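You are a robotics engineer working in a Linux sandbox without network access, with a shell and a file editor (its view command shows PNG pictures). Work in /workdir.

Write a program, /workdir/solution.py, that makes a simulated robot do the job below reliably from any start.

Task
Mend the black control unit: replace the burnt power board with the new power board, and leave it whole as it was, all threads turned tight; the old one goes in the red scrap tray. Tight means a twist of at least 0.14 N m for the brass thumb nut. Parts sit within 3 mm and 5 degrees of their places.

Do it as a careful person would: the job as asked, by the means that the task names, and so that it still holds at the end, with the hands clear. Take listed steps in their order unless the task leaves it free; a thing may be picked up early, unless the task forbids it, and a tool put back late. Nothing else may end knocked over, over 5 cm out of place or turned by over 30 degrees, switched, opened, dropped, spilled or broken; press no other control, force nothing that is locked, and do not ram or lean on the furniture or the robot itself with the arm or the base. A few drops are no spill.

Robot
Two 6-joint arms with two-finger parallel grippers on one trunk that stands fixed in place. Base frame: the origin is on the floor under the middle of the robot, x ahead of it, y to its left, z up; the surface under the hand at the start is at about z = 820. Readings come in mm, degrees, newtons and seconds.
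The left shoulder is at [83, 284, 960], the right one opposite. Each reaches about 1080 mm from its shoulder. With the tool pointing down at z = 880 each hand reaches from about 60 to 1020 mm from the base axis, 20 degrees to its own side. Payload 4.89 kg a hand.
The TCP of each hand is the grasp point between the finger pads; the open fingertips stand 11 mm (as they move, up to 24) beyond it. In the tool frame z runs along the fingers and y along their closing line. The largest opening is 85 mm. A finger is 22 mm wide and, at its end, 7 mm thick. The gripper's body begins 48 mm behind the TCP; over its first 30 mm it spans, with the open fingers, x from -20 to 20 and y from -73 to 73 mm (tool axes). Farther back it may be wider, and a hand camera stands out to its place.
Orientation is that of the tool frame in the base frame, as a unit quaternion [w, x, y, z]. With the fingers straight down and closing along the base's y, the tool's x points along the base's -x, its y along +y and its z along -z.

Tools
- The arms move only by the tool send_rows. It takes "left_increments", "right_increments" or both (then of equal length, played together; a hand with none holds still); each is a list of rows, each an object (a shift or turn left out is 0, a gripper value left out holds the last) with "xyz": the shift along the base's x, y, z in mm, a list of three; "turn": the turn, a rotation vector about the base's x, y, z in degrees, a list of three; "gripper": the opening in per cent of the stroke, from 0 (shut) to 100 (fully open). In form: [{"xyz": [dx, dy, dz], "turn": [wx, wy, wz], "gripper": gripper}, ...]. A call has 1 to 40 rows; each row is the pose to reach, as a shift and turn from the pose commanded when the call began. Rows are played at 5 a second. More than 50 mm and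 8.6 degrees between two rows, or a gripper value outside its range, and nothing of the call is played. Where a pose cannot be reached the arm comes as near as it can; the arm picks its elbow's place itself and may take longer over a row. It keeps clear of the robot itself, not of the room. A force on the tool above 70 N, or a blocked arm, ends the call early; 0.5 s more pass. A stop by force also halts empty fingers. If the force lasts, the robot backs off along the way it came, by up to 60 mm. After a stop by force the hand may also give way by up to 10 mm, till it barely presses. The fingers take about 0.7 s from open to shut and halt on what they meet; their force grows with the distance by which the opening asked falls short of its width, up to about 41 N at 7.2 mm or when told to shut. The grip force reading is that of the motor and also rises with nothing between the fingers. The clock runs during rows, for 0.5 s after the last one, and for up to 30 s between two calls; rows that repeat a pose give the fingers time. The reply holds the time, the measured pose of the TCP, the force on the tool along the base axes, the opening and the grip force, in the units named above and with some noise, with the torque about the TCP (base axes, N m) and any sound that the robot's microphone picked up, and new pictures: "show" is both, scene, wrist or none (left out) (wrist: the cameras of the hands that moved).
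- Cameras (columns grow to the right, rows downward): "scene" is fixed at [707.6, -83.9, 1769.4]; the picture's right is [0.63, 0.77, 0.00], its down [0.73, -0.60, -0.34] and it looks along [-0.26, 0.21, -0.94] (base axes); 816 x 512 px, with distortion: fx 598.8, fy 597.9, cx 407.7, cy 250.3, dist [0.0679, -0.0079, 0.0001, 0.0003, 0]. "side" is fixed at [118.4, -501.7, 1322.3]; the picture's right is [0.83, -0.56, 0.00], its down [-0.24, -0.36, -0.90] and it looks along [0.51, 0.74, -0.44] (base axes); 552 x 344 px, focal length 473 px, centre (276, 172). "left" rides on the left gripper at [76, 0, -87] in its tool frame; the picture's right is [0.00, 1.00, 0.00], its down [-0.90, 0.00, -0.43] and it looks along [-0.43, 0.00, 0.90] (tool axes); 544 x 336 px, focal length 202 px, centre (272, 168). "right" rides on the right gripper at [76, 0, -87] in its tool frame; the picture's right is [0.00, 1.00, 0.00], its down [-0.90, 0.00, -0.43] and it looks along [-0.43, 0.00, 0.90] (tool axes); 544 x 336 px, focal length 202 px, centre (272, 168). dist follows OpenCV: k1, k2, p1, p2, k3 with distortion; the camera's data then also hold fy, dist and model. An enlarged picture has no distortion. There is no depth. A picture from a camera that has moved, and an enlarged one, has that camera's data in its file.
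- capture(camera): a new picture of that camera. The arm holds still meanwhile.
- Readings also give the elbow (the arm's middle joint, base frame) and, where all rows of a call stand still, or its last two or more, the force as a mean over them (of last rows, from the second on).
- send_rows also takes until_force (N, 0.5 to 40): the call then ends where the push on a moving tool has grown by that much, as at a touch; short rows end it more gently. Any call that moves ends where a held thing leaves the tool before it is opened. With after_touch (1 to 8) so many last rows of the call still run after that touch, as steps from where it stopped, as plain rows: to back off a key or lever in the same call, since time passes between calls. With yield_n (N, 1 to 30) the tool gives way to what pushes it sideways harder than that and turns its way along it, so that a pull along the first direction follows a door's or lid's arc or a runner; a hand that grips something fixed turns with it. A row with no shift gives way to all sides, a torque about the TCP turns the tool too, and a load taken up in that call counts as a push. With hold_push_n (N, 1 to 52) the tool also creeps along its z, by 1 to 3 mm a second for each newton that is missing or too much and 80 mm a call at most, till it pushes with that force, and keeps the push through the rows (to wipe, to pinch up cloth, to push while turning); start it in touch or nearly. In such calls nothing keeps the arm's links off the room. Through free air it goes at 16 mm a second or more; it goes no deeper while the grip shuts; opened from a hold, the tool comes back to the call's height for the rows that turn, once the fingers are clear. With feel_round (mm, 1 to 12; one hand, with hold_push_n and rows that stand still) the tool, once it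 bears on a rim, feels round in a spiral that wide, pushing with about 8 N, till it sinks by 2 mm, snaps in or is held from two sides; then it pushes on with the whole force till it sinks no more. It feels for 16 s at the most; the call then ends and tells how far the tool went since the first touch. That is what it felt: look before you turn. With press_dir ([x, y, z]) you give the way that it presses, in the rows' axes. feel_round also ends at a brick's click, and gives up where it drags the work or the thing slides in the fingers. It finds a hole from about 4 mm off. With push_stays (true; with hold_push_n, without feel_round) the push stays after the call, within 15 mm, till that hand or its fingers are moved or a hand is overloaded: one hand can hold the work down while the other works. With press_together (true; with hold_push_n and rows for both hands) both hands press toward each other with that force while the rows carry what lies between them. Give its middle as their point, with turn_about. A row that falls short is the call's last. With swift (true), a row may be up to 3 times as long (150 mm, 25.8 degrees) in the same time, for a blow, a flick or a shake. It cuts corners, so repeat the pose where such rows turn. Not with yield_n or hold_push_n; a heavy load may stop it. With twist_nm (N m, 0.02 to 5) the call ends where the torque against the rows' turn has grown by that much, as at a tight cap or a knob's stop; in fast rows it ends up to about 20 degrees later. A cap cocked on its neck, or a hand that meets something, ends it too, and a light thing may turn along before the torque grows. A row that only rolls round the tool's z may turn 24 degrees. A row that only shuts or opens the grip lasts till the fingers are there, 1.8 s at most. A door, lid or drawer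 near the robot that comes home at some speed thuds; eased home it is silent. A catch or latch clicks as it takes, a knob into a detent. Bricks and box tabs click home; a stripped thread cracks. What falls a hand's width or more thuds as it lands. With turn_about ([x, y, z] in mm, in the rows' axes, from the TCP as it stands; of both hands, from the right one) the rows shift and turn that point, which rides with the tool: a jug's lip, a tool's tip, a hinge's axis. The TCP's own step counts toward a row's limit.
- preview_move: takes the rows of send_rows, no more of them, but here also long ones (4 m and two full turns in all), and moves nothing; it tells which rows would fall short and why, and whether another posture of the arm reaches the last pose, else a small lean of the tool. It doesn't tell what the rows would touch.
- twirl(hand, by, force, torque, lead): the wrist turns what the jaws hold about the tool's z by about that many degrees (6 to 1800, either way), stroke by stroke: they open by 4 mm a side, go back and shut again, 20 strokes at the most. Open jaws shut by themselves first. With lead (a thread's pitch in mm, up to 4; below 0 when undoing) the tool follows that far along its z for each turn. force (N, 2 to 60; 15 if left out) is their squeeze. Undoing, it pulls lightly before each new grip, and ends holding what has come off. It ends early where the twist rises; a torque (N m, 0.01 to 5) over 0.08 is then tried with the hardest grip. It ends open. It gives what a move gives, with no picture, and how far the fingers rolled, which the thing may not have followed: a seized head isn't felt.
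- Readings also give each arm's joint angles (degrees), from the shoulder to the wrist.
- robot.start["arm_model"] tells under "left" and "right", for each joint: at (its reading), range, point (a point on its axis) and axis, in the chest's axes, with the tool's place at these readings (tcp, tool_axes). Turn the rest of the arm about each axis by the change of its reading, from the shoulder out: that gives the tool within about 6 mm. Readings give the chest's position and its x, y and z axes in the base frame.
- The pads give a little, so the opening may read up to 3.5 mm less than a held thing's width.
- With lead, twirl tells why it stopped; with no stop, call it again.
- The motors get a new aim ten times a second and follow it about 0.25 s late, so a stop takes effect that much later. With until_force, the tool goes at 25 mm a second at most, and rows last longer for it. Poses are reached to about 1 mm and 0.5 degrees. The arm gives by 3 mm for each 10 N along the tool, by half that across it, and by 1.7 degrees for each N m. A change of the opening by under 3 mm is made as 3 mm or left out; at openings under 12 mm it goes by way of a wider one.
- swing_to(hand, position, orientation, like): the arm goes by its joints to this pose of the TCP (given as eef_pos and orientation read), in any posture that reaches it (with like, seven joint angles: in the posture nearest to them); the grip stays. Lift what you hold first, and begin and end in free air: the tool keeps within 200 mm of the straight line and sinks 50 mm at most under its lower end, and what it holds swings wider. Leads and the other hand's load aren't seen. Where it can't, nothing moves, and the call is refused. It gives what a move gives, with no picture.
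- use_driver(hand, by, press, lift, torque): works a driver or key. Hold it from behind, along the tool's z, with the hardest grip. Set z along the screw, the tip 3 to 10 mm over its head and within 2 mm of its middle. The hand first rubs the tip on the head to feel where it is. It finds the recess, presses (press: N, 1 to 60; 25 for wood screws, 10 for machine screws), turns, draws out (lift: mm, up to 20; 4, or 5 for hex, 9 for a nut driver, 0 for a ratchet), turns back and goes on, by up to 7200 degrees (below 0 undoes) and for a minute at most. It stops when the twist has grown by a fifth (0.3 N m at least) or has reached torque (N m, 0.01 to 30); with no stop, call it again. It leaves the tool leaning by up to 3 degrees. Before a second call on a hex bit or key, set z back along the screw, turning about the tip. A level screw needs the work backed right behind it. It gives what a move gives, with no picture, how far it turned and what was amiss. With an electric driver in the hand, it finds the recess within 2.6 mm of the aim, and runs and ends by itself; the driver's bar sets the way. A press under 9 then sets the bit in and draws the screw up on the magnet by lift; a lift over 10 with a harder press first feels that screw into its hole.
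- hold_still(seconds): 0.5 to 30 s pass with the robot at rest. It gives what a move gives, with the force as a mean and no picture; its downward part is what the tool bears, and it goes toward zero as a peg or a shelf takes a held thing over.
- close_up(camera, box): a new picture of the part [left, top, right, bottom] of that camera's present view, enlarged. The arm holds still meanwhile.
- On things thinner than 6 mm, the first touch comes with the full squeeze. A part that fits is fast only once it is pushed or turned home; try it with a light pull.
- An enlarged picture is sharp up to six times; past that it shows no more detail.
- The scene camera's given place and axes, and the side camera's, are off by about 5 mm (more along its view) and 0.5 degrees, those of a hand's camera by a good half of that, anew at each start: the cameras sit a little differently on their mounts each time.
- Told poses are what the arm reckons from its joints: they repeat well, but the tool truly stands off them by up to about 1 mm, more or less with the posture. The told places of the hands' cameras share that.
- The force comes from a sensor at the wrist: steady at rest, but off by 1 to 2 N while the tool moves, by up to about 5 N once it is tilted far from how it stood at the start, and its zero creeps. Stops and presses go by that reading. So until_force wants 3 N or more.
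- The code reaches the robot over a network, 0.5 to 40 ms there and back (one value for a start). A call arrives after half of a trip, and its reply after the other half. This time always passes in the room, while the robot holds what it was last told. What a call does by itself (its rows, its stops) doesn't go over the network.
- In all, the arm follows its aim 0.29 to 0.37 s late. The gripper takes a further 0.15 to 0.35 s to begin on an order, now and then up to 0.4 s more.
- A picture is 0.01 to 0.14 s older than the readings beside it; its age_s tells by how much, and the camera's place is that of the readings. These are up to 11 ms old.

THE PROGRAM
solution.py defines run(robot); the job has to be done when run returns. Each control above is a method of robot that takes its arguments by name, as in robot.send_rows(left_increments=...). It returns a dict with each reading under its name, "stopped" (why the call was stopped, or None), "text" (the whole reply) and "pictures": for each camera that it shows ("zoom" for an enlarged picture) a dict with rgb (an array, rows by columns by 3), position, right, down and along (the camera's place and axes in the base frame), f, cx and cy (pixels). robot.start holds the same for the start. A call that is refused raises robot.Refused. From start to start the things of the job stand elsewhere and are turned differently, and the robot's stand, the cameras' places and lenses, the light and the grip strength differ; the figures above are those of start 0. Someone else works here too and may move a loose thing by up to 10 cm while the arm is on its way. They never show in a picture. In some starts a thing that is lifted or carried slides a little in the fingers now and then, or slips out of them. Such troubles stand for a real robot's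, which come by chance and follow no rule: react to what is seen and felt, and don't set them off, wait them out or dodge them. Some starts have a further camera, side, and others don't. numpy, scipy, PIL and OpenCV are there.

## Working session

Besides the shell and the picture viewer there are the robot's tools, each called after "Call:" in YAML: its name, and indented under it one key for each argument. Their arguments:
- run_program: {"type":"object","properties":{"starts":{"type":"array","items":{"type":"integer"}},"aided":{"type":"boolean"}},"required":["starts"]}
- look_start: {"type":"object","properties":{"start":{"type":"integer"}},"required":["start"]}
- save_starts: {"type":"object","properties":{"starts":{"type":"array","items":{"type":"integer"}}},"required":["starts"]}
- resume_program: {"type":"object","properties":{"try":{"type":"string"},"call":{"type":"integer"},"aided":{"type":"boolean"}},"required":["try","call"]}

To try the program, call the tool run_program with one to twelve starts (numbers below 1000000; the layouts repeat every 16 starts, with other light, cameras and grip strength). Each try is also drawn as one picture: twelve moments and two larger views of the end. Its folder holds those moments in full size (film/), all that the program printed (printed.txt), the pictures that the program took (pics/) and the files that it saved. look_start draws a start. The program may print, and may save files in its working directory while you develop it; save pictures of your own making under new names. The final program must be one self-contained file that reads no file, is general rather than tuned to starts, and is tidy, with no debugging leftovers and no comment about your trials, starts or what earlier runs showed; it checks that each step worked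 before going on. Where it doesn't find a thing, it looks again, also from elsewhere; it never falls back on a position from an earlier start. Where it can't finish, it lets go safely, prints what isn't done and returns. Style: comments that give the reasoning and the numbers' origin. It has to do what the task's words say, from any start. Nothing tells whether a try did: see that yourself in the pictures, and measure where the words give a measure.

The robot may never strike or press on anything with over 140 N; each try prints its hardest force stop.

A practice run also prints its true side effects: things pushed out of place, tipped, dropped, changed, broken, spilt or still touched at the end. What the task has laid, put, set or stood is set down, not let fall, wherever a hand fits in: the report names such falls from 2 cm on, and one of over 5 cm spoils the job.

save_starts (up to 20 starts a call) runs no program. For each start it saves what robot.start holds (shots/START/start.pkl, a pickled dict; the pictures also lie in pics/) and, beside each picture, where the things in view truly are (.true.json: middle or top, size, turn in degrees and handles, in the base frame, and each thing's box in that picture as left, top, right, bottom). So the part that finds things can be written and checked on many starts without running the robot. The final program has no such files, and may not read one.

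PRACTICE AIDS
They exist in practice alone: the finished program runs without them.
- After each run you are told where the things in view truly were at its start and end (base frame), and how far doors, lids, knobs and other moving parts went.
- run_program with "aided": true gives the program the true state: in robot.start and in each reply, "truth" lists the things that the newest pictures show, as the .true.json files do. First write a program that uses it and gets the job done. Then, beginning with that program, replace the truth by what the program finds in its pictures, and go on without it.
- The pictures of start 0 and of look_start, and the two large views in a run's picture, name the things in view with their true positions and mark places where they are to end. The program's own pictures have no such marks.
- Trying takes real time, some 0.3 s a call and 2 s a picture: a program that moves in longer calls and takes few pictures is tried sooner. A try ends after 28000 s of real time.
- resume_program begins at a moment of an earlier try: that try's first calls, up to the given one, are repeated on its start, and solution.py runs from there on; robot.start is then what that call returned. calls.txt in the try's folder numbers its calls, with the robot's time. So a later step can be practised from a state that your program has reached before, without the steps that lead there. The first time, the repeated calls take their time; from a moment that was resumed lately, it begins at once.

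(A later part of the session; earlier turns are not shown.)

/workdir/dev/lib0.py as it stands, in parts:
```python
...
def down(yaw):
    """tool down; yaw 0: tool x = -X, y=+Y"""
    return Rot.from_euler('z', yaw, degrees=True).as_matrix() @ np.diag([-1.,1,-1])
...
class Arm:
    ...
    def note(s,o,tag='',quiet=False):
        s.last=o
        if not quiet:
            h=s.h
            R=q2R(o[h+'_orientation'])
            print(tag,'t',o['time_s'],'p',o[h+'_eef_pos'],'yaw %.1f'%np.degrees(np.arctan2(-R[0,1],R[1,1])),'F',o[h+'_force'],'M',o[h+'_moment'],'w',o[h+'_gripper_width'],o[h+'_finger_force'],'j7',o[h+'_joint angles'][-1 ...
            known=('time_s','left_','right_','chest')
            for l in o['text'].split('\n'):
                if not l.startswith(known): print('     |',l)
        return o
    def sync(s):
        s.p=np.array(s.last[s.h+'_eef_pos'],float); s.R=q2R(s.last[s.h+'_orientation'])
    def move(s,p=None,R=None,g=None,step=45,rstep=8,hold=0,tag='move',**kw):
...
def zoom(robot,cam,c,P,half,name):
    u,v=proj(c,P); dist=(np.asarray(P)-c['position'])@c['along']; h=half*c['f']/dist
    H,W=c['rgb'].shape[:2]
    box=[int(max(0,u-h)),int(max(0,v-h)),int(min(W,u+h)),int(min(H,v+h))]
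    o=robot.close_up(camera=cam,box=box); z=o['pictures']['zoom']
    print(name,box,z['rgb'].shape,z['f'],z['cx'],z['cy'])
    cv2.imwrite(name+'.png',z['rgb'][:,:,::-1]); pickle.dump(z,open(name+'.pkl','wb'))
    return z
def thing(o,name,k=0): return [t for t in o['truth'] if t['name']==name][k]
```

Call:
resume_program:
  try: "003_start0"
  call: 9
  aided: true

```text
start 0: the program ran to its end; ended at 192 s after 7 calls; force stops 0; side effects: ctl nut0 is still touched; picture: runs/004_start0/film.png
truly, at the start (base frame, mm): control unit case middle [671.0, 37.0, 850.0], turned -67.0 degrees; new power board middle [493.0, -34.0, 831.0], turned -34.0 degrees; control unit lid middle [668.0, 43.0, 870.0], turned -67.0 degrees; brass thumb nut middle [647.0, 91.0, 875.0], turned -67.0 degrees; brass thumb nut middle [689.0, -5.0, 875.0], turned -67.0 degrees; ctl scrap top [469.0, 194.0, 824.0], turned -47.0 degrees; steel parts dish middle [573.0, 290.0, 841.0], turned -45.0 degrees; soft paint brush middle [714.0, 361.0, 828.0], turned -37.0 degrees; red scrap tray middle [469.0, 194.0, 831.0], turned -47.0 degrees; wash bowl middle [753.0, 499.0, 854.0], turned -45.0 degrees; smoky glass fuse middle [734.0, 186.0, 825.0], turned -59.0 degrees; clear glass fuse middle [716.0, 153.0, 825.0], turned -33.0 degrees; lab beaker middle [863.0, 340.0, 867.0], turned -45.0 degrees; power lock switch middle [795.0, 115.0, 853.0], turned to -13.0 degrees (shut -13.0, open 13.0); scrubbing brush middle [887.0, 442.0, 837.0], turned -25.0 degrees
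truly, at the end (base frame, mm): control unit case middle [671.0, 37.0, 850.0], turned -66.0 degrees; new power board middle [493.0, -34.0, 831.0], turned -34.0 degrees; control unit lid middle [668.0, 43.0, 870.0], turned -66.0 degrees; brass thumb nut middle [646.0, 90.0, 885.0], turned 3.0 degrees; brass thumb nut middle [689.0, -5.0, 875.0], turned -66.0 degrees; ctl scrap top [469.0, 194.0, 824.0], turned -47.0 degrees; clear glass fuse middle [716.0, 153.0, 825.0], turned -33.0 degrees; smoky glass fuse middle [734.0, 186.0, 825.0], turned -59.0 degrees; power lock switch middle [795.0, 115.0, 853.0], turned to -13.0 degrees (shut -13.0, open 13.0); test throttle box middle [817.0, 89.0, 834.0], turned -45.0 degrees; throttle knob middle [829.0, 80.0, 860.0], turned to 0.0 degrees (shut 0.0, open 230.0); red scrap tray middle [469.0, 194.0, 831.0], turned -47.0 degrees; steel parts dish middle [573.0, 290.0, 841.0], turned -45.0 degrees; throttle lead middle [905.0, 54.0, 827.0]; spare motor controller middle [905.0, 156.0, 838.0], turned -45.0 degrees; soft paint brush middle [714.0, 361.0, 828.0], turned -37.0 degrees
truly, parts that move: power lock switch turns from -13 (shut) to 13 (open) degrees: -13 at the start, -13 to -13 on the way, -13 at the end; throttle knob turns from 0 (shut) to 230 (open) degrees: 0 at the start, 0 to 0 on the way, 0 at the end
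twirl t 144.7 p [646.6, 90.0, 904.0] yaw -177.4 F [-0.2, -0.2, 0.2] M [0.02, -0.02, 0.01] w 32.1 0.0 j7 -151.8 stop None
     | fingers rolled: -720.0
     | strokes: 5
[('control unit case', [671.0, 37.0, 850.0], -66.0), ('control unit lid', [668.0, 43.0, 870.0], -66.0), ('brass thumb nut', [647.0, 90.0, 879.0], -176.0), ('brass thumb nut', [689.0, -5.0, 875.0], -66.0)]
twirl t 191.8 p [646.6, 90.5, 909.9] yaw -177.4 F [0.7, 0.0, 0.3] M [-0.03, 0.1, 0.0] w 20.8 41.0 j7 -151.6 stop it has come off its thread and is still held
     | fingers rolled: -540.0
     | strokes: 4
     | stopped: it has come off its thread and is still held
[('control unit case', [671.0, 37.0, 850.0], -66.0), ('control unit lid', [668.0, 43.0, 870.0], -66.0), ('brass thumb nut', [646.0, 90.0, 885.0], 3.0), ('brass thumb nut', [689.0, -5.0, 875.0], -66.0)]
z_side [309, 177, 351, 220] (344, 552, 3) 3780.5 -156.0 -40.0
z_r [225, 154, 316, 244] (336, 544, 3) 754.4 277.6 52.3
```

```bash
cd /workdir; cat > dev/mont.py <<'EOF'
import sys,cv2,numpy as np
# mont.py out cols w files...
out,cols,w=sys.argv[1],int(sys.argv[2]),int(sys.argv[3]); h=int(w*336/544)
ims=[]
for f in sys.argv[4:]:
    im=cv2.imread(f)
    if im is None: print('missing',f); continue
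    s=min(w/im.shape[1],h/im.shape[0]); im=cv2.resize(im,None,fx=s,fy=s,interpolation=cv2.INTER_AREA if s<1 else cv2.INTER_CUBIC)
    c=np.zeros((h,w,3),np.uint8); c[:min(h,im.shape[0]),:min(w,im.shape[1])]=im[:h,:w]
    cv2.putText(c,'/'.join(f.split('/')[-3:])[-36:-4].replace('runs/','').replace('pics/',''),(3,12),0,0.4,(0,255,255),1); ims.append(c)
while len(ims)%cols: ims.append(np.zeros((h,w,3),np.uint8))
cv2.imwrite(out,np.vstack([np.hstack(ims[i:i+cols]) for i in range(0,len(ims),cols)]))
EOF
cat runs/004_start0/calls.txt; python3 dev/mont.py dev/a.png 2 600 runs/003_start0/z_side647.png runs/003_start0/z_sideb647.png runs/004_start0/z_side.png runs/004_start0/z_r.png
```

```text
1 2.1 s send_rows
2 3.2 s send_rows
3 5.4 s send_rows
4 6.4 s hold_still
5 7.7 s send_rows
6 10.1 s send_rows
7 11.0 s send_rows
8 11.0 s close_up
9 80.8 s twirl
10 144.7 s twirl
11 144.7 s capture
12 191.8 s twirl
13 191.8 s capture
14 191.8 s close_up
15 191.8 s capture
16 191.9 s close_up
```

View /workdir/dev/a.png

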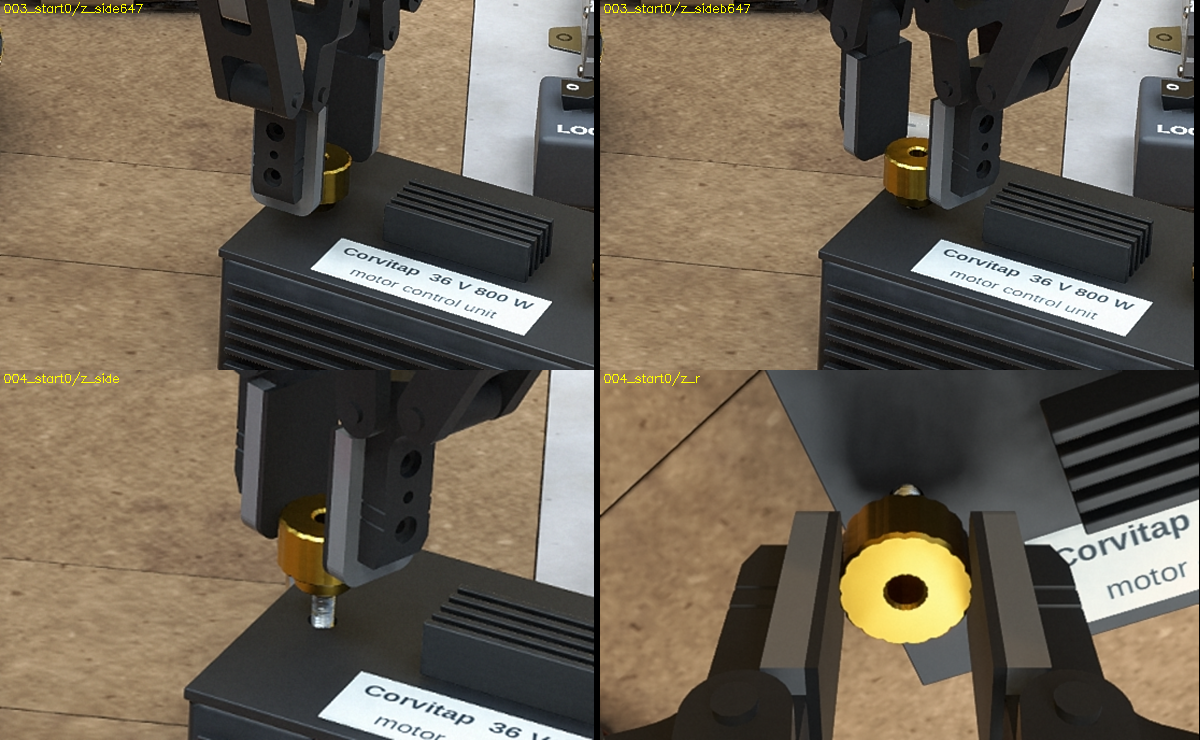

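```bash
cd /workdir; cat >> dev/lib0.py <<'EOF'
def truth(robot,cam='side',keys=('nut','control u','board')):
    c=robot.capture(camera=cam); print('   TRUTH',[(t['name'],t['centre'],t['yaw'],t['tilt']) for t in c['truth'] if any(k in t['name'] for k in keys) and 'centre' in t]); return c
def roll(A,deg,dz=0,g=None,pre=[],post=[],tag='roll',per=23.9,**kw):
    """deg about base z"""
    n=int(np.ceil(abs(deg)/per))
    rows=list(pre)+[{'xyz':[0,0,dz*i/n],'turn':[0,0,deg*i/n]} for i in range(1,n+1)]
    rows+=[dict(rows[-1],**p) for p in post]
    o=A.r.send_rows(**{A.h+'_increments':rows},**kw); A.note(o,tag)
    if o['stopped'] or kw.get('hold_push_n'): A.sync()
    else: A.p=A.p+[0,0,dz]; A.R=Rot.from_euler('z',deg,degrees=True).as_matrix()@A.R
    return o
def j7(A): return A.last[A.h+'_joint angles'][-1]
EOF
sed -i "s/if not l.startswith(known): print/if not l.startswith(known+('right joints','left joints','stopped')): print/" dev/lib0.py
cat > dev/e4.py <<'EOF'
def run(robot):
    A=Arm(robot,'right')
    A.move(A.p+[0,0,30],show='wrist')
    A.move([590,-90,940],down(-67))
    A.move([590,-90,860])
    A.move([590,-90,845],step=1,until_force=3,tag='touch')
    A.move(g=45); A.move(A.p+[0,0,90])
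    c=truth(robot)
    n=[689,-5]
    A.move([n[0],n[1],940],down(-67),g=40)
    A.move([n[0],n[1],898])
    roll(A,j7(A)-165)
    for k in range(9):
        A.move(g=19,tag='shut')
        roll(A,330,dz=0.92)
        o=A.move(A.p+[0,0,1.5],tag='pull',hold=2)
        if o['right_force'][2]>-2: 
            print('off'); break
        A.move(A.p-[0,0,1.5])
        A.move(g=36,tag='open')
        roll(A,-330)
    truth(robot)
    A.move(A.p+[0,0,30],show='wrist')
    A.move([570,60,940],down(-67))
    A.move([570,60,860])
    A.move([570,60,845],step=1,until_force=3,tag='touch')
    A.move(g=45); A.move(A.p+[0,0,90])
    c=truth(robot)
    lid=thing(c,'control unit lid'); cc=np.array(lid['centre'])
    o=A.move(cc+[0,0,60],down(lid['yaw']),g=100,show='wrist')
    zoom(robot,'right',o['pictures']['right'],cc,70,'z_lid')
EOF
cat dev/lib0.py dev/e4.py > solution.py
```

```text
(no output)
```

Call:
resume_program:
  try: "004_start0"
  call: 16
  aided: true

```text
start 0: the program ran to its end; ended at 222 s after 23 calls; force stops 0; side effects: none; picture: runs/005_start0/film.png
truly, at the start (base frame, mm): control unit case middle [671.0, 37.0, 850.0], turned -67.0 degrees; new power board middle [493.0, -34.0, 831.0], turned -34.0 degrees; control unit lid middle [668.0, 43.0, 870.0], turned -67.0 degrees; brass thumb nut middle [647.0, 91.0, 875.0], turned -67.0 degrees; brass thumb nut middle [689.0, -5.0, 875.0], turned -67.0 degrees; ctl scrap top [469.0, 194.0, 824.0], turned -47.0 degrees; steel parts dish middle [573.0, 290.0, 841.0], turned -45.0 degrees; soft paint brush middle [714.0, 361.0, 828.0], turned -37.0 degrees; red scrap tray middle [469.0, 194.0, 831.0], turned -47.0 degrees; wash bowl middle [753.0, 499.0, 854.0], turned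 -45.0 degrees; smoky glass fuse middle [734.0, 186.0, 825.0], turned -59.0 degrees; clear glass fuse middle [716.0, 153.0, 825.0], turned -33.0 degrees; lab beaker middle [863.0, 340.0, 867.0], turned -45.0 degrees; power lock switch middle [795.0, 115.0, 853.0], turned to -13.0 degrees (shut -13.0, open 13.0); scrubbing brush middle [887.0, 442.0, 837.0], turned -25.0 degrees
truly, at the end (base frame, mm): control unit case middle [671.0, 37.0, 850.0], turned -66.0 degrees; new power board middle [493.0, -34.0, 831.0], turned -34.0 degrees; control unit lid middle [668.0, 43.0, 870.0], turned -66.0 degrees; brass thumb nut middle [635.0, 55.0, 875.0], turned 26.0 degrees; brass thumb nut middle [689.0, -5.0, 875.0], turned -66.0 degrees; ctl scrap top [469.0, 194.0, 824.0], turned -47.0 degrees; red scrap tray middle [469.0, 194.0, 831.0], turned -47.0 degrees; steel parts dish middle [573.0, 290.0, 841.0], turned -45.0 degrees; clear glass fuse middle [716.0, 153.0, 825.0], turned -33.0 degrees; smoky glass fuse middle [734.0, 186.0, 825.0], turned -59.0 degrees; power lock switch middle [795.0, 115.0, 853.0], turned to -13.0 degrees (shut -13.0, open 13.0); soft paint brush middle [714.0, 361.0, 828.0], turned -37.0 degrees; test throttle box middle [817.0, 89.0, 834.0], turned -45.0 degrees; throttle knob middle [829.0, 80.0, 860.0], turned to 0.0 degrees (shut 0.0, open 230.0); wash bowl middle [753.0, 499.0, 854.0], turned -45.0 degrees; lab beaker middle [863.0, 340.0, 867.0], turned -45.0 degrees
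truly, parts that move: power lock switch turns from -13 (shut) to 13 (open) degrees: -13 at the start, -13 to -13 on the way, -13 at the end; throttle knob turns from 0 (shut) to 230 (open) degrees: 0 at the start, 0 to 0 on the way, 0 at the end
.0, -5.0, 875.0], -66.0, 0)]
move t 200.5 p [634.9, 55.4, 979.6] yaw -155.5 F [0.3, -0.5, 0.4] M [0.06, 0.04, 0.0] w 34.3 0.0 j7 -175.2 stop None
     | right hand out of reach, approached as far as the arm can: row 1 (row 1: joint 6 at its end (1 is at the shoulder); short by 8.0 mm and 7.0 degrees)
move t 201.4 p [634.8, 55.3, 937.8] yaw -155.5 F [0.8, 0.2, 0.2] M [-0.03, 0.13, 0.01] w 34.3 0.0 j7 -175.3 stop None
roll t 205.1 p [634.9, 55.5, 937.4] yaw -136.0 F [0.7, 0.2, 0.1] M [-0.05, 0.11, -0.01] w 34.3 0.0 j7 165.1 stop None
shut t 206.3 p [634.9, 55.5, 937.5] yaw -136.0 F [0.7, 0.0, -0.1] M [-0.03, 0.1, 0.0] w 16.5 0.1 j7 165.1 stop None
roll t 209.9 p [635.1, 55.9, 938.4] yaw -165.7 F [0.1, -0.5, 0.3] M [0.06, 0.01, 0.0] w 16.5 0.0 j7 -165.1 stop None
pull t 211.2 p [635.1, 55.7, 939.5] yaw -165.7 F [0.4, -0.8, 0.2] M [0.1, 0.06, 0.0] w 16.5 0.0 j7 -165.0 stop None
off
   TRUTH [('control unit case', [671.0, 37.0, 850.0], -66.0, 0), ('new power board', [493.0, -34.0, 831.0], -34.0, 0), ('control unit lid', [668.0, 43.0, 870.0], -66.0, 0), ('brass thumb nut', [635.0, 55.0, 875.0], 26.0, 0), ('brass thumb nut', [689.0, -5.0, 875.0], -66.0, 0)]
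move t 212.1 p [634.4, 54.9, 970.4] yaw -165.7 F [0.2, -0.7, 0.1] M [0.08, 0.04, -0.01] w 16.5 0.0 j7 -165.1 stop None
move t 213.5 p [515.7, 119.8, 979.3] yaw -155.5 F [0.4, -0.8, 0.5] M [0.11, 0.08, 0.01] w 16.5 0.0 j7 -165.5 stop None
move t 214.6 p [516.3, 120.4, 899.7] yaw -155.5 F [0.6, -0.7, 0.4] M [0.08, 0.08, 0.01] w 16.5 0.0 j7 -165.5 stop None
touch t 218.3 p [516.2, 120.3, 884.6] yaw -155.5 F [0.0, -0.5, 0.6] M [0.05, 0.02, -0.01] w 16.5 0.1 j7 -165.5 stop None
move t 219.5 p [516.2, 120.2, 884.6] yaw -155.5 F [-0.1, -0.7, 0.9] M [0.07, -0.01, -0.01] w 38.3 0.2 j7 -165.5 stop None
move t 220.6 p [516.3, 120.4, 974.0] yaw -155.5 F [0.4, -0.6, -0.2] M [0.08, 0.05, -0.01] w 38.3 0.0 j7 -165.5 stop None
   TRUTH [('control unit case', [671.0, 37.0, 850.0], -66.0, 0), ('new power board', [493.0, -34.0, 831.0], -34.0, 0), ('control unit lid', [668.0, 43.0, 870.0], -66.0, 0), ('brass thumb nut', [635.0, 55.0, 875.0], 26.0, 0), ('brass thumb nut', [689.0, -5.0, 875.0], -66.0, 0)]
move t 222.3 p [530.5, 113.5, 970.0] yaw -147.0 F [0.1, -0.7, 0.7] M [0.07, 0.01, 0.0] w 85.3 0.0 j7 -175.3 stop None
     | right hand out of reach, approached as far as the arm can: row 2 (row 2: joint 6 at its end (1 is at the shoulder); short by 13.0 mm and 6.0 degrees)
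z_lid [347, 0, 514, 154] (336, 544, 3) 440.9 -49.5 366.5
```

```bash
cd /workdir; cat runs/005_start0/printed.txt | cut -c1-220
```

```text
move t 192.8 p [647.2, 90.5, 941.0] yaw -177.4 F [0.4, -0.7, 0.1] M [0.08, 0.06, -0.02] w 20.8 40.8 j7 -151.6 stop None
move t 194.0 p [635.3, 55.0, 940.6] yaw -155.5 F [0.5, -0.4, -0.1] M [0.03, 0.08, 0.0] w 20.8 40.5 j7 -175.5 stop None
     | right hand out of reach, approached as far as the arm can: row 3 (row 3: joint 6 at its end (1 is at the shoulder); short by 3.0 mm and 2.0 degrees)
move t 195.1 p [636.3, 56.1, 890.6] yaw -155.6 F [-6.7, -4.9, 60.5] M [-0.21, 0.41, -0.03] w 20.8 40.3 j7 -175.3 stop None
touch t 196.2 p [636.4, 56.0, 891.0] yaw -155.5 F [2.4, 1.7, 6.0] M [0.09, 0.16, 0.0] w 20.8 40.9 j7 -175.3 stop stopped in row 3 (right hand): the force on the tool changed by as much as was asked; the commanded pose no
move t 197.9 p [636.3, 56.0, 891.0] yaw -155.5 F [1.1, -0.5, 1.0] M [0.05, 0.15, 0.01] w 38.3 0.1 j7 -175.3 stop None
move t 199.0 p [635.0, 54.4, 979.6] yaw -155.5 F [0.2, -0.2, 0.5] M [0.02, 0.04, 0.0] w 38.3 0.0 j7 -175.3 stop None
   TRUTH [('control unit case', [671.0, 37.0, 850.0], -66.0, 0), ('new power board', [493.0, -34.0, 831.0], -34.0, 0), ('control unit lid', [668.0, 43.0, 870.0], -66.0, 0), ('brass thumb nut', [635.0, 55.0, 875.0], 26.0,
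move t 200.5 p [634.9, 55.4, 979.6] yaw -155.5 F [0.3, -0.5, 0.4] M [0.06, 0.04, 0.0] w 34.3 0.0 j7 -175.2 stop None
     | right hand out of reach, approached as far as the arm can: row 1 (row 1: joint 6 at its end (1 is at the shoulder); short by 8.0 mm and 7.0 degrees)
move t 201.4 p [634.8, 55.3, 937.8] yaw -155.5 F [0.8, 0.2, 0.2] M [-0.03, 0.13, 0.01] w 34.3 0.0 j7 -175.3 stop None
roll t 205.1 p [634.9, 55.5, 937.4] yaw -136.0 F [0.7, 0.2, 0.1] M [-0.05, 0.11, -0.01] w 34.3 0.0 j7 165.1 stop None
shut t 206.3 p [634.9, 55.5, 937.5] yaw -136.0 F [0.7, 0.0, -0.1] M [-0.03, 0.1, 0.0] w 16.5 0.1 j7 165.1 stop None
roll t 209.9 p [635.1, 55.9, 938.4] yaw -165.7 F [0.1, -0.5, 0.3] M [0.06, 0.01, 0.0] w 16.5 0.0 j7 -165.1 stop None
pull t 211.2 p [635.1, 55.7, 939.5] yaw -165.7 F [0.4, -0.8, 0.2] M [0.1, 0.06, 0.0] w 16.5 0.0 j7 -165.0 stop None
off
   TRUTH [('control unit case', [671.0, 37.0, 850.0], -66.0, 0), ('new power board', [493.0, -34.0, 831.0], -34.0, 0), ('control unit lid', [668.0, 43.0, 870.0], -66.0, 0), ('brass thumb nut', [635.0, 55.0, 875.0], 26.0,
move t 212.1 p [634.4, 54.9, 970.4] yaw -165.7 F [0.2, -0.7, 0.1] M [0.08, 0.04, -0.01] w 16.5 0.0 j7 -165.1 stop None
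move t 213.5 p [515.7, 119.8, 979.3] yaw -155.5 F [0.4, -0.8, 0.5] M [0.11, 0.08, 0.01] w 16.5 0.0 j7 -165.5 stop None
move t 214.6 p [516.3, 120.4, 899.7] yaw -155.5 F [0.6, -0.7, 0.4] M [0.08, 0.08, 0.01] w 16.5 0.0 j7 -165.5 stop None
touch t 218.3 p [516.2, 120.3, 884.6] yaw -155.5 F [0.0, -0.5, 0.6] M [0.05, 0.02, -0.01] w 16.5 0.1 j7 -165.5 stop None
move t 219.5 p [516.2, 120.2, 884.6] yaw -155.5 F [-0.1, -0.7, 0.9] M [0.07, -0.01, -0.01] w 38.3 0.2 j7 -165.5 stop None
move t 220.6 p [516.3, 120.4, 974.0] yaw -155.5 F [0.4, -0.6, -0.2] M [0.08, 0.05, -0.01] w 38.3 0.0 j7 -165.5 stop None
   TRUTH [('control unit case', [671.0, 37.0, 850.0], -66.0, 0), ('new power board', [493.0, -34.0, 831.0], -34.0, 0), ('control unit lid', [668.0, 43.0, 870.0], -66.0, 0), ('brass thumb nut', [635.0, 55.0, 875.0], 26.0,
move t 222.3 p [530.5, 113.5, 970.0] yaw -147.0 F [0.1, -0.7, 0.7] M [0.07, 0.01, 0.0] w 85.3 0.0 j7 -175.3 stop None
     | right hand out of reach, approached as far as the arm can: row 2 (row 2: joint 6 at its end (1 is at the shoulder); short by 13.0 mm and 6.0 degrees)
z_lid [347, 0, 514, 154] (336, 544, 3) 440.9 -49.5 366.5
```

```bash
cd /workdir; python3 -c "
import json,pickle,numpy as np
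for i in range(16):
    s=pickle.load(open(f'shots/{i}/start.pkl','rb'))
    m=s['arm_model']
    T={}
    for c in s['pictures']:
        for t in json.load(open(f'shots/{i}/pics/000_{c}.true.json'))['things']:
            T[(t['name'],tuple(t.get('centre',t.get('top'))))]=t
    out=[]
    for k,t in T.items():
        if any(w in k[0] for w in ['new power','nut','scrap tray']):
            out.append('%s R%d L%d'%(k[0].split()[-1],np.hypot(*(np.array(k[1][:2])-m['right']['point'][0][:2])),np.hypot(*(np.array(k[1][:2])-m['left']['point'][0][:2]))))
    print(i,m['right']['point'][0],m['left']['point'][0],out)
s=pickle.load(open(f'shots/12/start.pkl','rb')); print(s['arm_model'])
"; cat shots/12/pics/000_scene.true.json
```

```text
0 [60.0, -420.0, 0.0] [60.0, 420.0, 0.0] ['board R580 L627', 'nut R778 L672', 'nut R753 L759', 'tray R737 L467']
1 [60.0, -420.0, 0.0] [60.0, 420.0, 0.0] ['board R548 L595', 'nut R662 L710', 'nut R704 L813', 'tray R687 L497']
2 [60.0, -420.0, 0.0] [60.0, 420.0, 0.0] ['board R549 L556', 'nut R559 L676', 'nut R660 L715', 'tray R681 L546']
3 [60.0, -420.0, 0.0] [60.0, 420.0, 0.0] ['board R916 L778', 'nut R843 L873', 'nut R845 L961']
4 [60.0, -420.0, 0.0] [60.0, 420.0, 0.0] ['board R558 L549', 'nut R603 L674', 'nut R666 L770', 'tray R681 L546']
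5 [60.0, -420.0, 0.0] [60.0, 420.0, 0.0] ['board R756 L779', 'nut R567 L686', 'nut R647 L767', 'tray R552 L544']
6 [60.0, -420.0, 0.0] [60.0, 420.0, 0.0] ['board R545 L583', 'nut R681 L748', 'nut R686 L847', 'tray R669 L565']
7 [60.0, -420.0, 0.0] [60.0, 420.0, 0.0] ['board R662 L703', 'nut R721 L838', 'nut R655 L881', 'tray R633 L559']
8 [60.0, -420.0, 0.0] [60.0, 420.0, 0.0] ['board R666 L729', 'nut R740 L853', 'nut R822 L949', 'tray R622 L538']
9 [60.0, -420.0, 0.0] [60.0, 420.0, 0.0] ['board R720 L721', 'nut R774 L873', 'nut R710 L914', 'tray R877 L730']
10 [60.0, -420.0, 0.0] [60.0, 420.0, 0.0] ['board R562 L578', 'nut R600 L673', 'nut R667 L766', 'tray R681 L546']
11 [60.0, -420.0, 0.0] [60.0, 420.0, 0.0] ['board R711 L737', 'nut R616 L757', 'nut R646 L860', 'tray R594 L564']
12 [60.0, -420.0, 0.0] [60.0, 420.0, 0.0] ['board R984 L1002', 'nut R870 L981', 'nut R889 L1073', 'tray R1007 L882']
13 [60.0, -420.0, 0.0] [60.0, 420.0, 0.0] ['board R721 L754', 'nut R813 L723', 'nut R843 L825', 'tray R717 L572']
14 [60.0, -420.0, 0.0] [60.0, 420.0, 0.0] ['board R596 L524', 'nut R673 L640', 'nut R700 L744', 'tray R720 L492']
15 [60.0, -420.0, 0.0] [60.0, 420.0, 0.0] ['board R636 L667', 'nut R673 L789', 'nut R778 L831', 'tray R639 L534']
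{'left': {'at': [14.75, 6.05, 0.0, 94.8, 100.83, 89.99, 14.67], 'range': [[-170.0, 170.0], [-95.0, 112.0], [0.0, 0.0], [2.0, 164.0], [-66.0, 273.0], [-170.0, 170.0], [-175.0, 175.0]], 'point': [[60.0, 420.0, 0.0], [24.9, 286.5, 0.0], [24.9, 286.5, 0.0], [101.6, 401.8, 422.6], [473.9, 303.8, 348.8], [441.5, 181.0, 348.8], [538.2, 155.5, 248.8]], 'axis': [[0.0, 0.0, -1.0], [0.2546, 0.967, 0.0], [0.0, 0.0, 0.0], [0.2546, 0.967, 0.0], [-0.2546, -0.967, 0.0], [0.967, -0.2546, -0.0003], [0.0004, 0.0001, 1.0]], 'slides': [False, False, False, False, False, False, False], 'tcp': [538.2, 155.5, 106.8], 'tool_axes': [[-1.0, 0.0014, 0.0004], [0.0014, 1.0, -0.0001], [-0.0004, -0.0001, -1.0]]}, 'right': {'at': [-11.76, 12.81, 0.0, 83.67, 96.52, 90.06, -11.77], 'range': [[-170.0, 170.0], [-95.0, 112.0], [0.0, 0.0], [2.0, 164.0], [-66.0, 273.0], [-170.0, 170.0], [-175.0, 175.0]], 'point': [[60.0, -420.0, 0.0], [88.1, -284.9, 0.0], [88.1, -284.9, 0.0], [153.7, -432.4, 414.4], [535.0, -511.8, 370.2], [560.9, -387.4, 370.2], [658.8, -407.9, 270.2]], 'axis': [[0.0, 0.0, 1.0], [0.2039, 0.979, 0.0], [0.0, 0.0, 0.0], [0.2039, 0.979, 0.0], [-0.2039, -0.979, 0.0], [-0.979, 0.2039, -0.0006], [0.0004, -0.0011, -1.0]], 'slides': [False, False, False, False, False, False, False], 'tcp': [658.9, -408.1, 128.2], 'tool_axes': [[-1.0, -0.0002, -0.0004], [-0.0002, 1.0, -0.0011], [0.0004, -0.0011, -1.0]]}}
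{"time_s": 0.0, "things": [{"name": "control unit case", "centre": [905.0, -175.0, 850.0], "size": [143.0, 84.0, 60.0], "yaw": -63.0, "tilt": 0, "foot_top_z": [820.0, 880.0], "box": [452, 323, 564, 440]}, {"name": "new power board", "centre": [960.0, -21.0, 831.0], "size": [84.0, 58.0, 22.0], "yaw": 6.0, "tilt": 0, "foot_top_z": [820.0, 842.0], "box": [480, 241, 549, 297]}, {"name": "control unit lid", "centre": [902.0, -169.0, 870.0], "size": [130.0, 84.0, 19.0], "yaw": -63.0, "tilt": 0, "foot_top_z": [861.0, 880.0], "box": [453, 320, 565, 437]}, {"name": "brass thumb nut", "centre": [878.0, -123.0, 875.0], "size": [20.0, 21.0, 17.0], "yaw": -63.0, "tilt": 0, "foot_top_z": [867.0, 884.0], "box": [475, 339, 492, 355]}, {"name": "brass thumb nut", "centre": [926.0, -215.0, 875.0], "size": [20.0, 21.0, 17.0], "yaw": -63.0, "tilt": 0, "foot_top_z": [867.0, 884.0], "box": [528, 400, 546, 416]}, {"name": "ctl scrap", "top": [897.0, 141.0, 824.0], "size": [129.0, 94.0], "yaw": 81.0}, {"name": "red scrap tray", "centre": [897.0, 141.0, 831.0], "size": [135.0, 100.0, 22.0], "yaw": 81.0, "tilt": 0, "foot_top_z": [820.0, 842.0], "box": [407, 126, 483, 221]}]}
```

```bash
cd /workdir; cat > dev/lib1.py <<'EOF'
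import numpy as np, cv2, pickle
from scipy.spatial.transform import Rotation as Rot
np.set_printoptions(precision=2, suppress=True)
def down(yaw, lean=(0,0)):
    return Rot.from_rotvec([lean[0],lean[1],0],degrees=True).as_matrix() @ Rot.from_euler('z', yaw, degrees=True).as_matrix() @ np.diag([-1.,1,-1])
def q2R(q): return Rot.from_quat([q[1],q[2],q[3],q[0]]).as_matrix()
def wrap(a): return (a+180)%360-180
class Arm:
    def __init__(s, robot, hand):
        s.r=robot; s.h=hand; s.last=robot.start; s.sg=1 if hand=='right' else -1
        s.base=np.array([60,-420.*s.sg]); s.sync()
    def get(s,k): return s.last[s.h+'_'+k]
    def mid(s,p):
        d=np.asarray(p[:2])-s.base
        return np.degrees(np.arctan2(d[1],d[0])-s.sg*np.arcsin(134/np.hypot(*d)))
    def meas(s):
        R=q2R(s.get('orientation')); j=s.get('joint angles')
        z=R[:,2]; ax=np.cross([0,0,-1.],z); n=np.linalg.norm(ax)
        lean=ax/n*np.degrees(np.arcsin(n)) if n>1e-9 else np.zeros(3)
        R0=Rot.from_rotvec(lean,degrees=True).as_matrix().T@R
        y=np.degrees(np.arctan2(-R0[0,1],R0[1,1])); y0=s.sg*(j[0]-j[6])
        return np.array(s.get('eef_pos'),float), y0+wrap(y-y0), lean[:2]
    def sync(s): s.p,s.yaw,s.lean=s.meas()
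    def note(s,o,tag=''):
        s.last=o; p,y,l=s.meas()
        print(tag,'t',o['time_s'],'p',p,'yaw %.1f'%y,l,'F',s.get('force'),'M',s.get('moment'),'w',s.get('gripper_width'),s.get('finger_force'),'j7',s.get('joint angles')[-1],(o['stopped'] or '')[:90])
        known=('time_s','left_','right_','chest','right joints','left joints','stopped')
        for l in o['text'].split('\n'):
            if not l.startswith(known): print('     |',l)
        return o
    def fit(s,p,yaw,period=360):
        m=s.mid(p); c=[yaw+k*period for k in range(-6,7) if abs(yaw+k*period-m)<168]
        return min(c,key=lambda y:abs(y-s.yaw))
    def play(s,poses,tag='move',**kw):
        R0=down(s.yaw,s.lean); rows=[]
        for p,y,l,g in poses:
            row={'xyz':[float(v) for v in p-s.p],'turn':[float(v) for v in Rot.from_matrix(down(y,l)@R0.T).as_rotvec(degrees=True)]}
            if g is not None: row['gripper']=g
            rows.append(row)
        o=s.note(s.r.send_rows(**{s.h+'_increments':rows},**kw),tag)
        if o['stopped'] or 'hold_push_n' in kw or 'yield_n' in kw or 'out of reach' in o['text']: s.sync()
        else: s.p,s.yaw,s.lean=poses[-1][:3]
        return o
    def move(s,p=None,yaw=None,lean=(0,0),g=None,step=45,rstep=8,hold=0,tag='move',**kw):
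        p=s.p if p is None else np.array(p,float); yaw=s.yaw if yaw is None else yaw; lean=np.array(lean,float)
        n=max(1,int(np.ceil(max(np.linalg.norm(p-s.p)/step,(abs(yaw-s.yaw)+np.linalg.norm(lean-s.lean))/rstep))))
        poses=[(s.p+(p-s.p)*i/n,s.yaw+(yaw-s.yaw)*i/n,s.lean+(lean-s.lean)*i/n,g) for i in range(1,n+1)]
        return s.play(poses+[poses[-1]]*hold,tag,**kw)
    def roll(s,yaw,dz=0,per=23.5,tag='roll',**kw):
        n=max(1,int(np.ceil(abs(yaw-s.yaw)/per)))
        return s.play([(s.p+[0,0,dz*i/n],s.yaw+(yaw-s.yaw)*i/n,s.lean,None) for i in range(1,n+1)],tag,**kw)
    def go(s,p,yaw,period=360,**kw):
        yaw=s.fit(p,yaw,period); m=s.mid(s.p)
        if abs(yaw-s.yaw)>40: s.roll(float(np.clip(yaw,m-165,m+165)))
        return s.move(p,yaw,**kw)
def proj(c,P):
    d=np.asarray(P,float)-c['position']
    z=d@c['along']
    return np.stack([c['cx']+c['f']*(d@c['right'])/z, c['cy']+c['f']*(d@c['down'])/z],-1)
def zoom(robot,cam,c,P,half,name):
    u,v=proj(c,P); dist=(np.asarray(P)-c['position'])@c['along']; h=half*c['f']/dist
    H,W=c['rgb'].shape[:2]
    box=[int(max(0,u-h)),int(max(0,v-h)),int(min(W,u+h)),int(min(H,v+h))]
    o=robot.close_up(camera=cam,box=box); z=o['pictures']['zoom']
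    z=dict(z,tcp=o['right_eef_pos'],q=o['right_orientation'])
    cv2.imwrite(name+'.png',z['rgb'][:,:,::-1]); pickle.dump(z,open(name+'.pkl','wb'))
    return z
def thing(o,name,k=0): return [t for t in o['truth'] if t['name']==name][k]
def truth(robot,cam='side',keys=('nut','control u','board')):
    c=robot.capture(camera=cam); print('   TRUTH',[(t['name'],t['centre'],t['yaw'],t['tilt']) for t in c['truth'] if any(k in t['name'] for k in keys) and 'centre' in t]); return c
EOF
cat > dev/e5.py <<'EOF'
def run(robot):
    s=robot.start
    A=Arm(robot,'right')
    lid=thing(s,'control unit lid')
    nuts=[np.array(thing(s,'brass thumb nut',k)['centre']) for k in (0,1)]
    for n,sp in zip(nuts,[(590,-90),(625,-120)]):
        m=A.mid(n)
        A.go([n[0],n[1],940],m-165,g=38)
        A.move([n[0],n[1],898])
        for k in range(9):
            A.move(g=0 if k==0 else 20,tag='shut')
            A.roll(m+165,dz=0.92)
            o=A.move(A.p+[0,0,1.5],tag='pull',hold=2)
            if o['right_force'][2]>-2: 
                print('off'); break
            A.move(A.p-[0,0,1.5],g=36,tag='open')
            A.roll(m-165)
        truth(robot)
        A.move([A.p[0],A.p[1],940],show='wrist')
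        A.go([*sp,940],90)
        A.move([*sp,858])
        A.move([*sp,845],step=2,until_force=3,tag='touch')
        A.move(g=45); A.move([*sp,940])
    c=truth(robot)
    lid=thing(c,'control unit lid'); cc=np.array(lid['centre'])
    o=A.go(cc+[0,0,60],lid['yaw'],g=100,show='wrist')
    zoom(robot,'right',o['pictures']['right'],cc,70,'z_lid')
    A.move(g=40)
    A.move([cc[0],cc[1],894])
    A.move(g=0)
    o=A.move(A.p+[0,0,15],step=3,show='wrist')
    zoom(robot,'right',o['pictures']['right'],A.p-[0,0,27],70,'z_lidheld')
    o=A.move(A.p+[0,0,25],step=10,show='wrist')
    c=truth(robot); zoom(robot,'side',c['pictures']['side'],cc+[0,0,15],70,'z_lidside')
    A.go([690,-140,935],-45)
    A.move([690,-140,860])
    A.move([690,-140,845],step=2,until_force=3,tag='touch')
    A.move(g=45); A.move([690,-140,935])
    c=truth(robot); zoom(robot,'side',c['pictures']['side'],cc-[0,0,15],60,'z_openside')
    c=truth(robot,'scene'); zoom(robot,'scene',c['pictures']['scene'],cc-[0,0,15],80,'z_openscene'); print(c['truth'])
    o=A.go(cc+[0,0,50],lid['yaw'],g=100,show='wrist')
    zoom(robot,'right',o['pictures']['right'],cc-[0,0,15],60,'z_open1')
    o=A.go(cc+[0,0,50]+down(lid['yaw']+90)[:,0]*-50,lid['yaw']+90,g=100,show='wrist')
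    zoom(robot,'right',o['pictures']['right'],cc-[0,0,15],60,'z_open2')
EOF
cat dev/lib1.py dev/e5.py > solution.py
```

```text
(no output)
```

Call:
run_program:
  starts: [0]
  aided: true

```text
start 0: the program crashed; ended at 103 s after 57 calls; force stops 0; side effects: none; picture: runs/006_start0/film.png
truly, at the start (base frame, mm): control unit case middle [671.0, 37.0, 850.0], turned -67.0 degrees; new power board middle [493.0, -34.0, 831.0], turned -34.0 degrees; control unit lid middle [668.0, 43.0, 870.0], turned -67.0 degrees; brass thumb nut middle [647.0, 91.0, 875.0], turned -67.0 degrees; brass thumb nut middle [689.0, -5.0, 875.0], turned -67.0 degrees; ctl scrap top [469.0, 194.0, 824.0], turned -47.0 degrees; steel parts dish middle [573.0, 290.0, 841.0], turned -45.0 degrees; soft paint brush middle [714.0, 361.0, 828.0], turned -37.0 degrees; red scrap tray middle [469.0, 194.0, 831.0], turned -47.0 degrees; wash bowl middle [753.0, 499.0, 854.0], turned -45.0 degrees; smoky glass fuse middle [734.0, 186.0, 825.0], turned -59.0 degrees; clear glass fuse middle [716.0, 153.0, 825.0], turned -33.0 degrees; lab beaker middle [863.0, 340.0, 867.0], turned -45.0 degrees; power lock switch middle [795.0, 115.0, 853.0], turned to -13.0 degrees (shut -13.0, open 13.0); scrubbing brush middle [887.0, 442.0, 837.0], turned -25.0 degrees
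truly, at the end (base frame, mm): control unit case middle [669.0, 40.0, 850.0], turned -67.0 degrees; new power board middle [493.0, -34.0, 831.0], turned -34.0 degrees; control unit lid middle [666.0, 46.0, 870.0], turned -67.0 degrees; brass thumb nut middle [646.0, 94.0, 880.0], turned 107.0 degrees; brass thumb nut middle [687.0, -2.0, 876.0], turned 4.0 degrees; ctl scrap top [469.0, 194.0, 824.0], turned -47.0 degrees; clear glass fuse middle [716.0, 153.0, 825.0], turned -33.0 degrees; power lock switch middle [795.0, 115.0, 853.0], turned to -13.0 degrees (shut -13.0, open 13.0); throttle knob middle [829.0, 80.0, 860.0], turned to 0.0 degrees (shut 0.0, open 230.0); test throttle box middle [817.0, 89.0, 834.0], turned -45.0 degrees; smoky glass fuse middle [734.0, 186.0, 825.0], turned -59.0 degrees; throttle lead middle [905.0, 54.0, 827.0]; steel parts dish middle [573.0, 290.0, 841.0], turned -45.0 degrees; red scrap tray middle [469.0, 194.0, 831.0], turned -47.0 degrees; spare motor controller middle [905.0, 156.0, 838.0], turned -45.0 degrees; soft paint brush middle [714.0, 361.0, 828.0], turned -37.0 degrees
truly, parts that move: power lock switch turns from -13 (shut) to 13 (open) degrees: -13 at the start, -13 to -13 on the way, -13 at the end; throttle knob turns from 0 (shut) to 230 (open) degrees: 0 at the start, 0 to 0 on the way, 0 at the end
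69.6 [ 0.59 -0.55] F [-0.1, -0.6, 2.3] M [0.02, 0.01, 0.0] w 0.0 31.7 j7 92.9 stopped in row 4 (right hand): the held thing left the tool; the commanded pose is now the
pull t 88.7 p [690.8  -1.1 909. ] yaw -69.6 [-0.07 -0.09] F [0.5, -0.1, 0.6] M [0.01, 0.06, -0.01] w 0.0 31.9 j7 93.0 
off
   TRUTH [('control unit case', [669.0, 40.0, 850.0], -67.0, 0), ('new power board', [493.0, -34.0, 831.0], -34.0, 0), ('control unit lid', [666.0, 46.0, 870.0], -67.0, 0), ('brass thumb nut', [646.0, 94.0, 880.0], 107.0, 0), ('brass thumb nut', [687.0, -2.0, 876.0], 4.0, 0)]
move t 89.6 p [691.2  -1.  939.9] yaw -69.6 [-0.04 -0.25] F [0.4, -0.5, 0.3] M [0.08, 0.06, -0.01] w 0.0 31.7 j7 93.0 
roll t 91.7 p [691.3  -1.1 939.2] yaw 89.9 [ 0.24 -0.08] F [0.0, -0.8, 0.5] M [0.1, -0.01, 0.0] w 0.0 32.4 j7 -66.6 
move t 93.2 p [ 625.  -120.1  939.2] yaw 89.8 [ 0.4  -0.24] F [0.1, -0.6, 0.5] M [0.07, 0.02, 0.0] w 0.0 31.8 j7 -74.0 
move t 94.2 p [ 625.  -120.1  857.4] yaw 89.8 [ 0.16 -0.  ] F [0.5, -0.4, 0.1] M [0.04, 0.06, 0.02] w 0.0 31.7 j7 -74.0 
touch t 96.3 p [ 625.4 -120.1  844.1] yaw 89.8 [ 0.24 -0.08] F [0.5, 0.0, 1.0] M [-0.01, 0.08, 0.01] w 0.0 32.1 j7 -74.0 
move t 97.8 p [ 625.4 -120.1  844.1] yaw 90.3 [ 0.24 -0.08] F [0.3, -0.3, 1.0] M [0.04, 0.05, 0.02] w 38.1 0.0 j7 -74.5 
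move t 99.0 p [ 625.1 -120.2  939. ] yaw 90.3 [ 0.24 -0.08] F [0.7, -0.9, 0.1] M [0.11, 0.12, 0.0] w 38.1 0.1 j7 -74.5 
   TRUTH [('control unit case', [669.0, 40.0, 850.0], -67.0, 0), ('new power board', [493.0, -34.0, 831.0], -34.0, 0), ('control unit lid', [666.0, 46.0, 870.0], -67.0, 0), ('brass thumb nut', [646.0, 94.0, 880.0], 107.0, 0), ('brass thumb nut', [687.0, -2.0, 876.0], 4.0, 0)]
roll t 101.1 p [ 625.  -120.1  939.1] yaw -67.2 [-0.03 -0.25] F [0.4, -0.2, 0.0] M [0.03, 0.06, 0.0] w 38.1 0.2 j7 83.0 
move t 102.6 p [665.5  45.9 929.2] yaw -67.2 [-0.13 -0.19] F [0.3, -0.4, 0.3] M [0.06, 0.03, 0.0] w 85.3 0.0 j7 94.6 
Traceback (most recent call last):
  File "solution.py", line 97, in run
    zoom(robot,'right',o['pictures']['right'],cc,70,'z_lid')
    ~~~~^^^^^^^^^^^^^^^^^^^^^^^^^^^^^^^^^^^^^^^^^^^^^^^^^^^^
  File "solution.py", line 65, in zoom
    z=dict(z,tcp=o['right_eef_pos'],q=o['right_orientation'])
                 ~^^^^^^^^^^^^^^^^^
KeyError: 'right_eef_pos'
```

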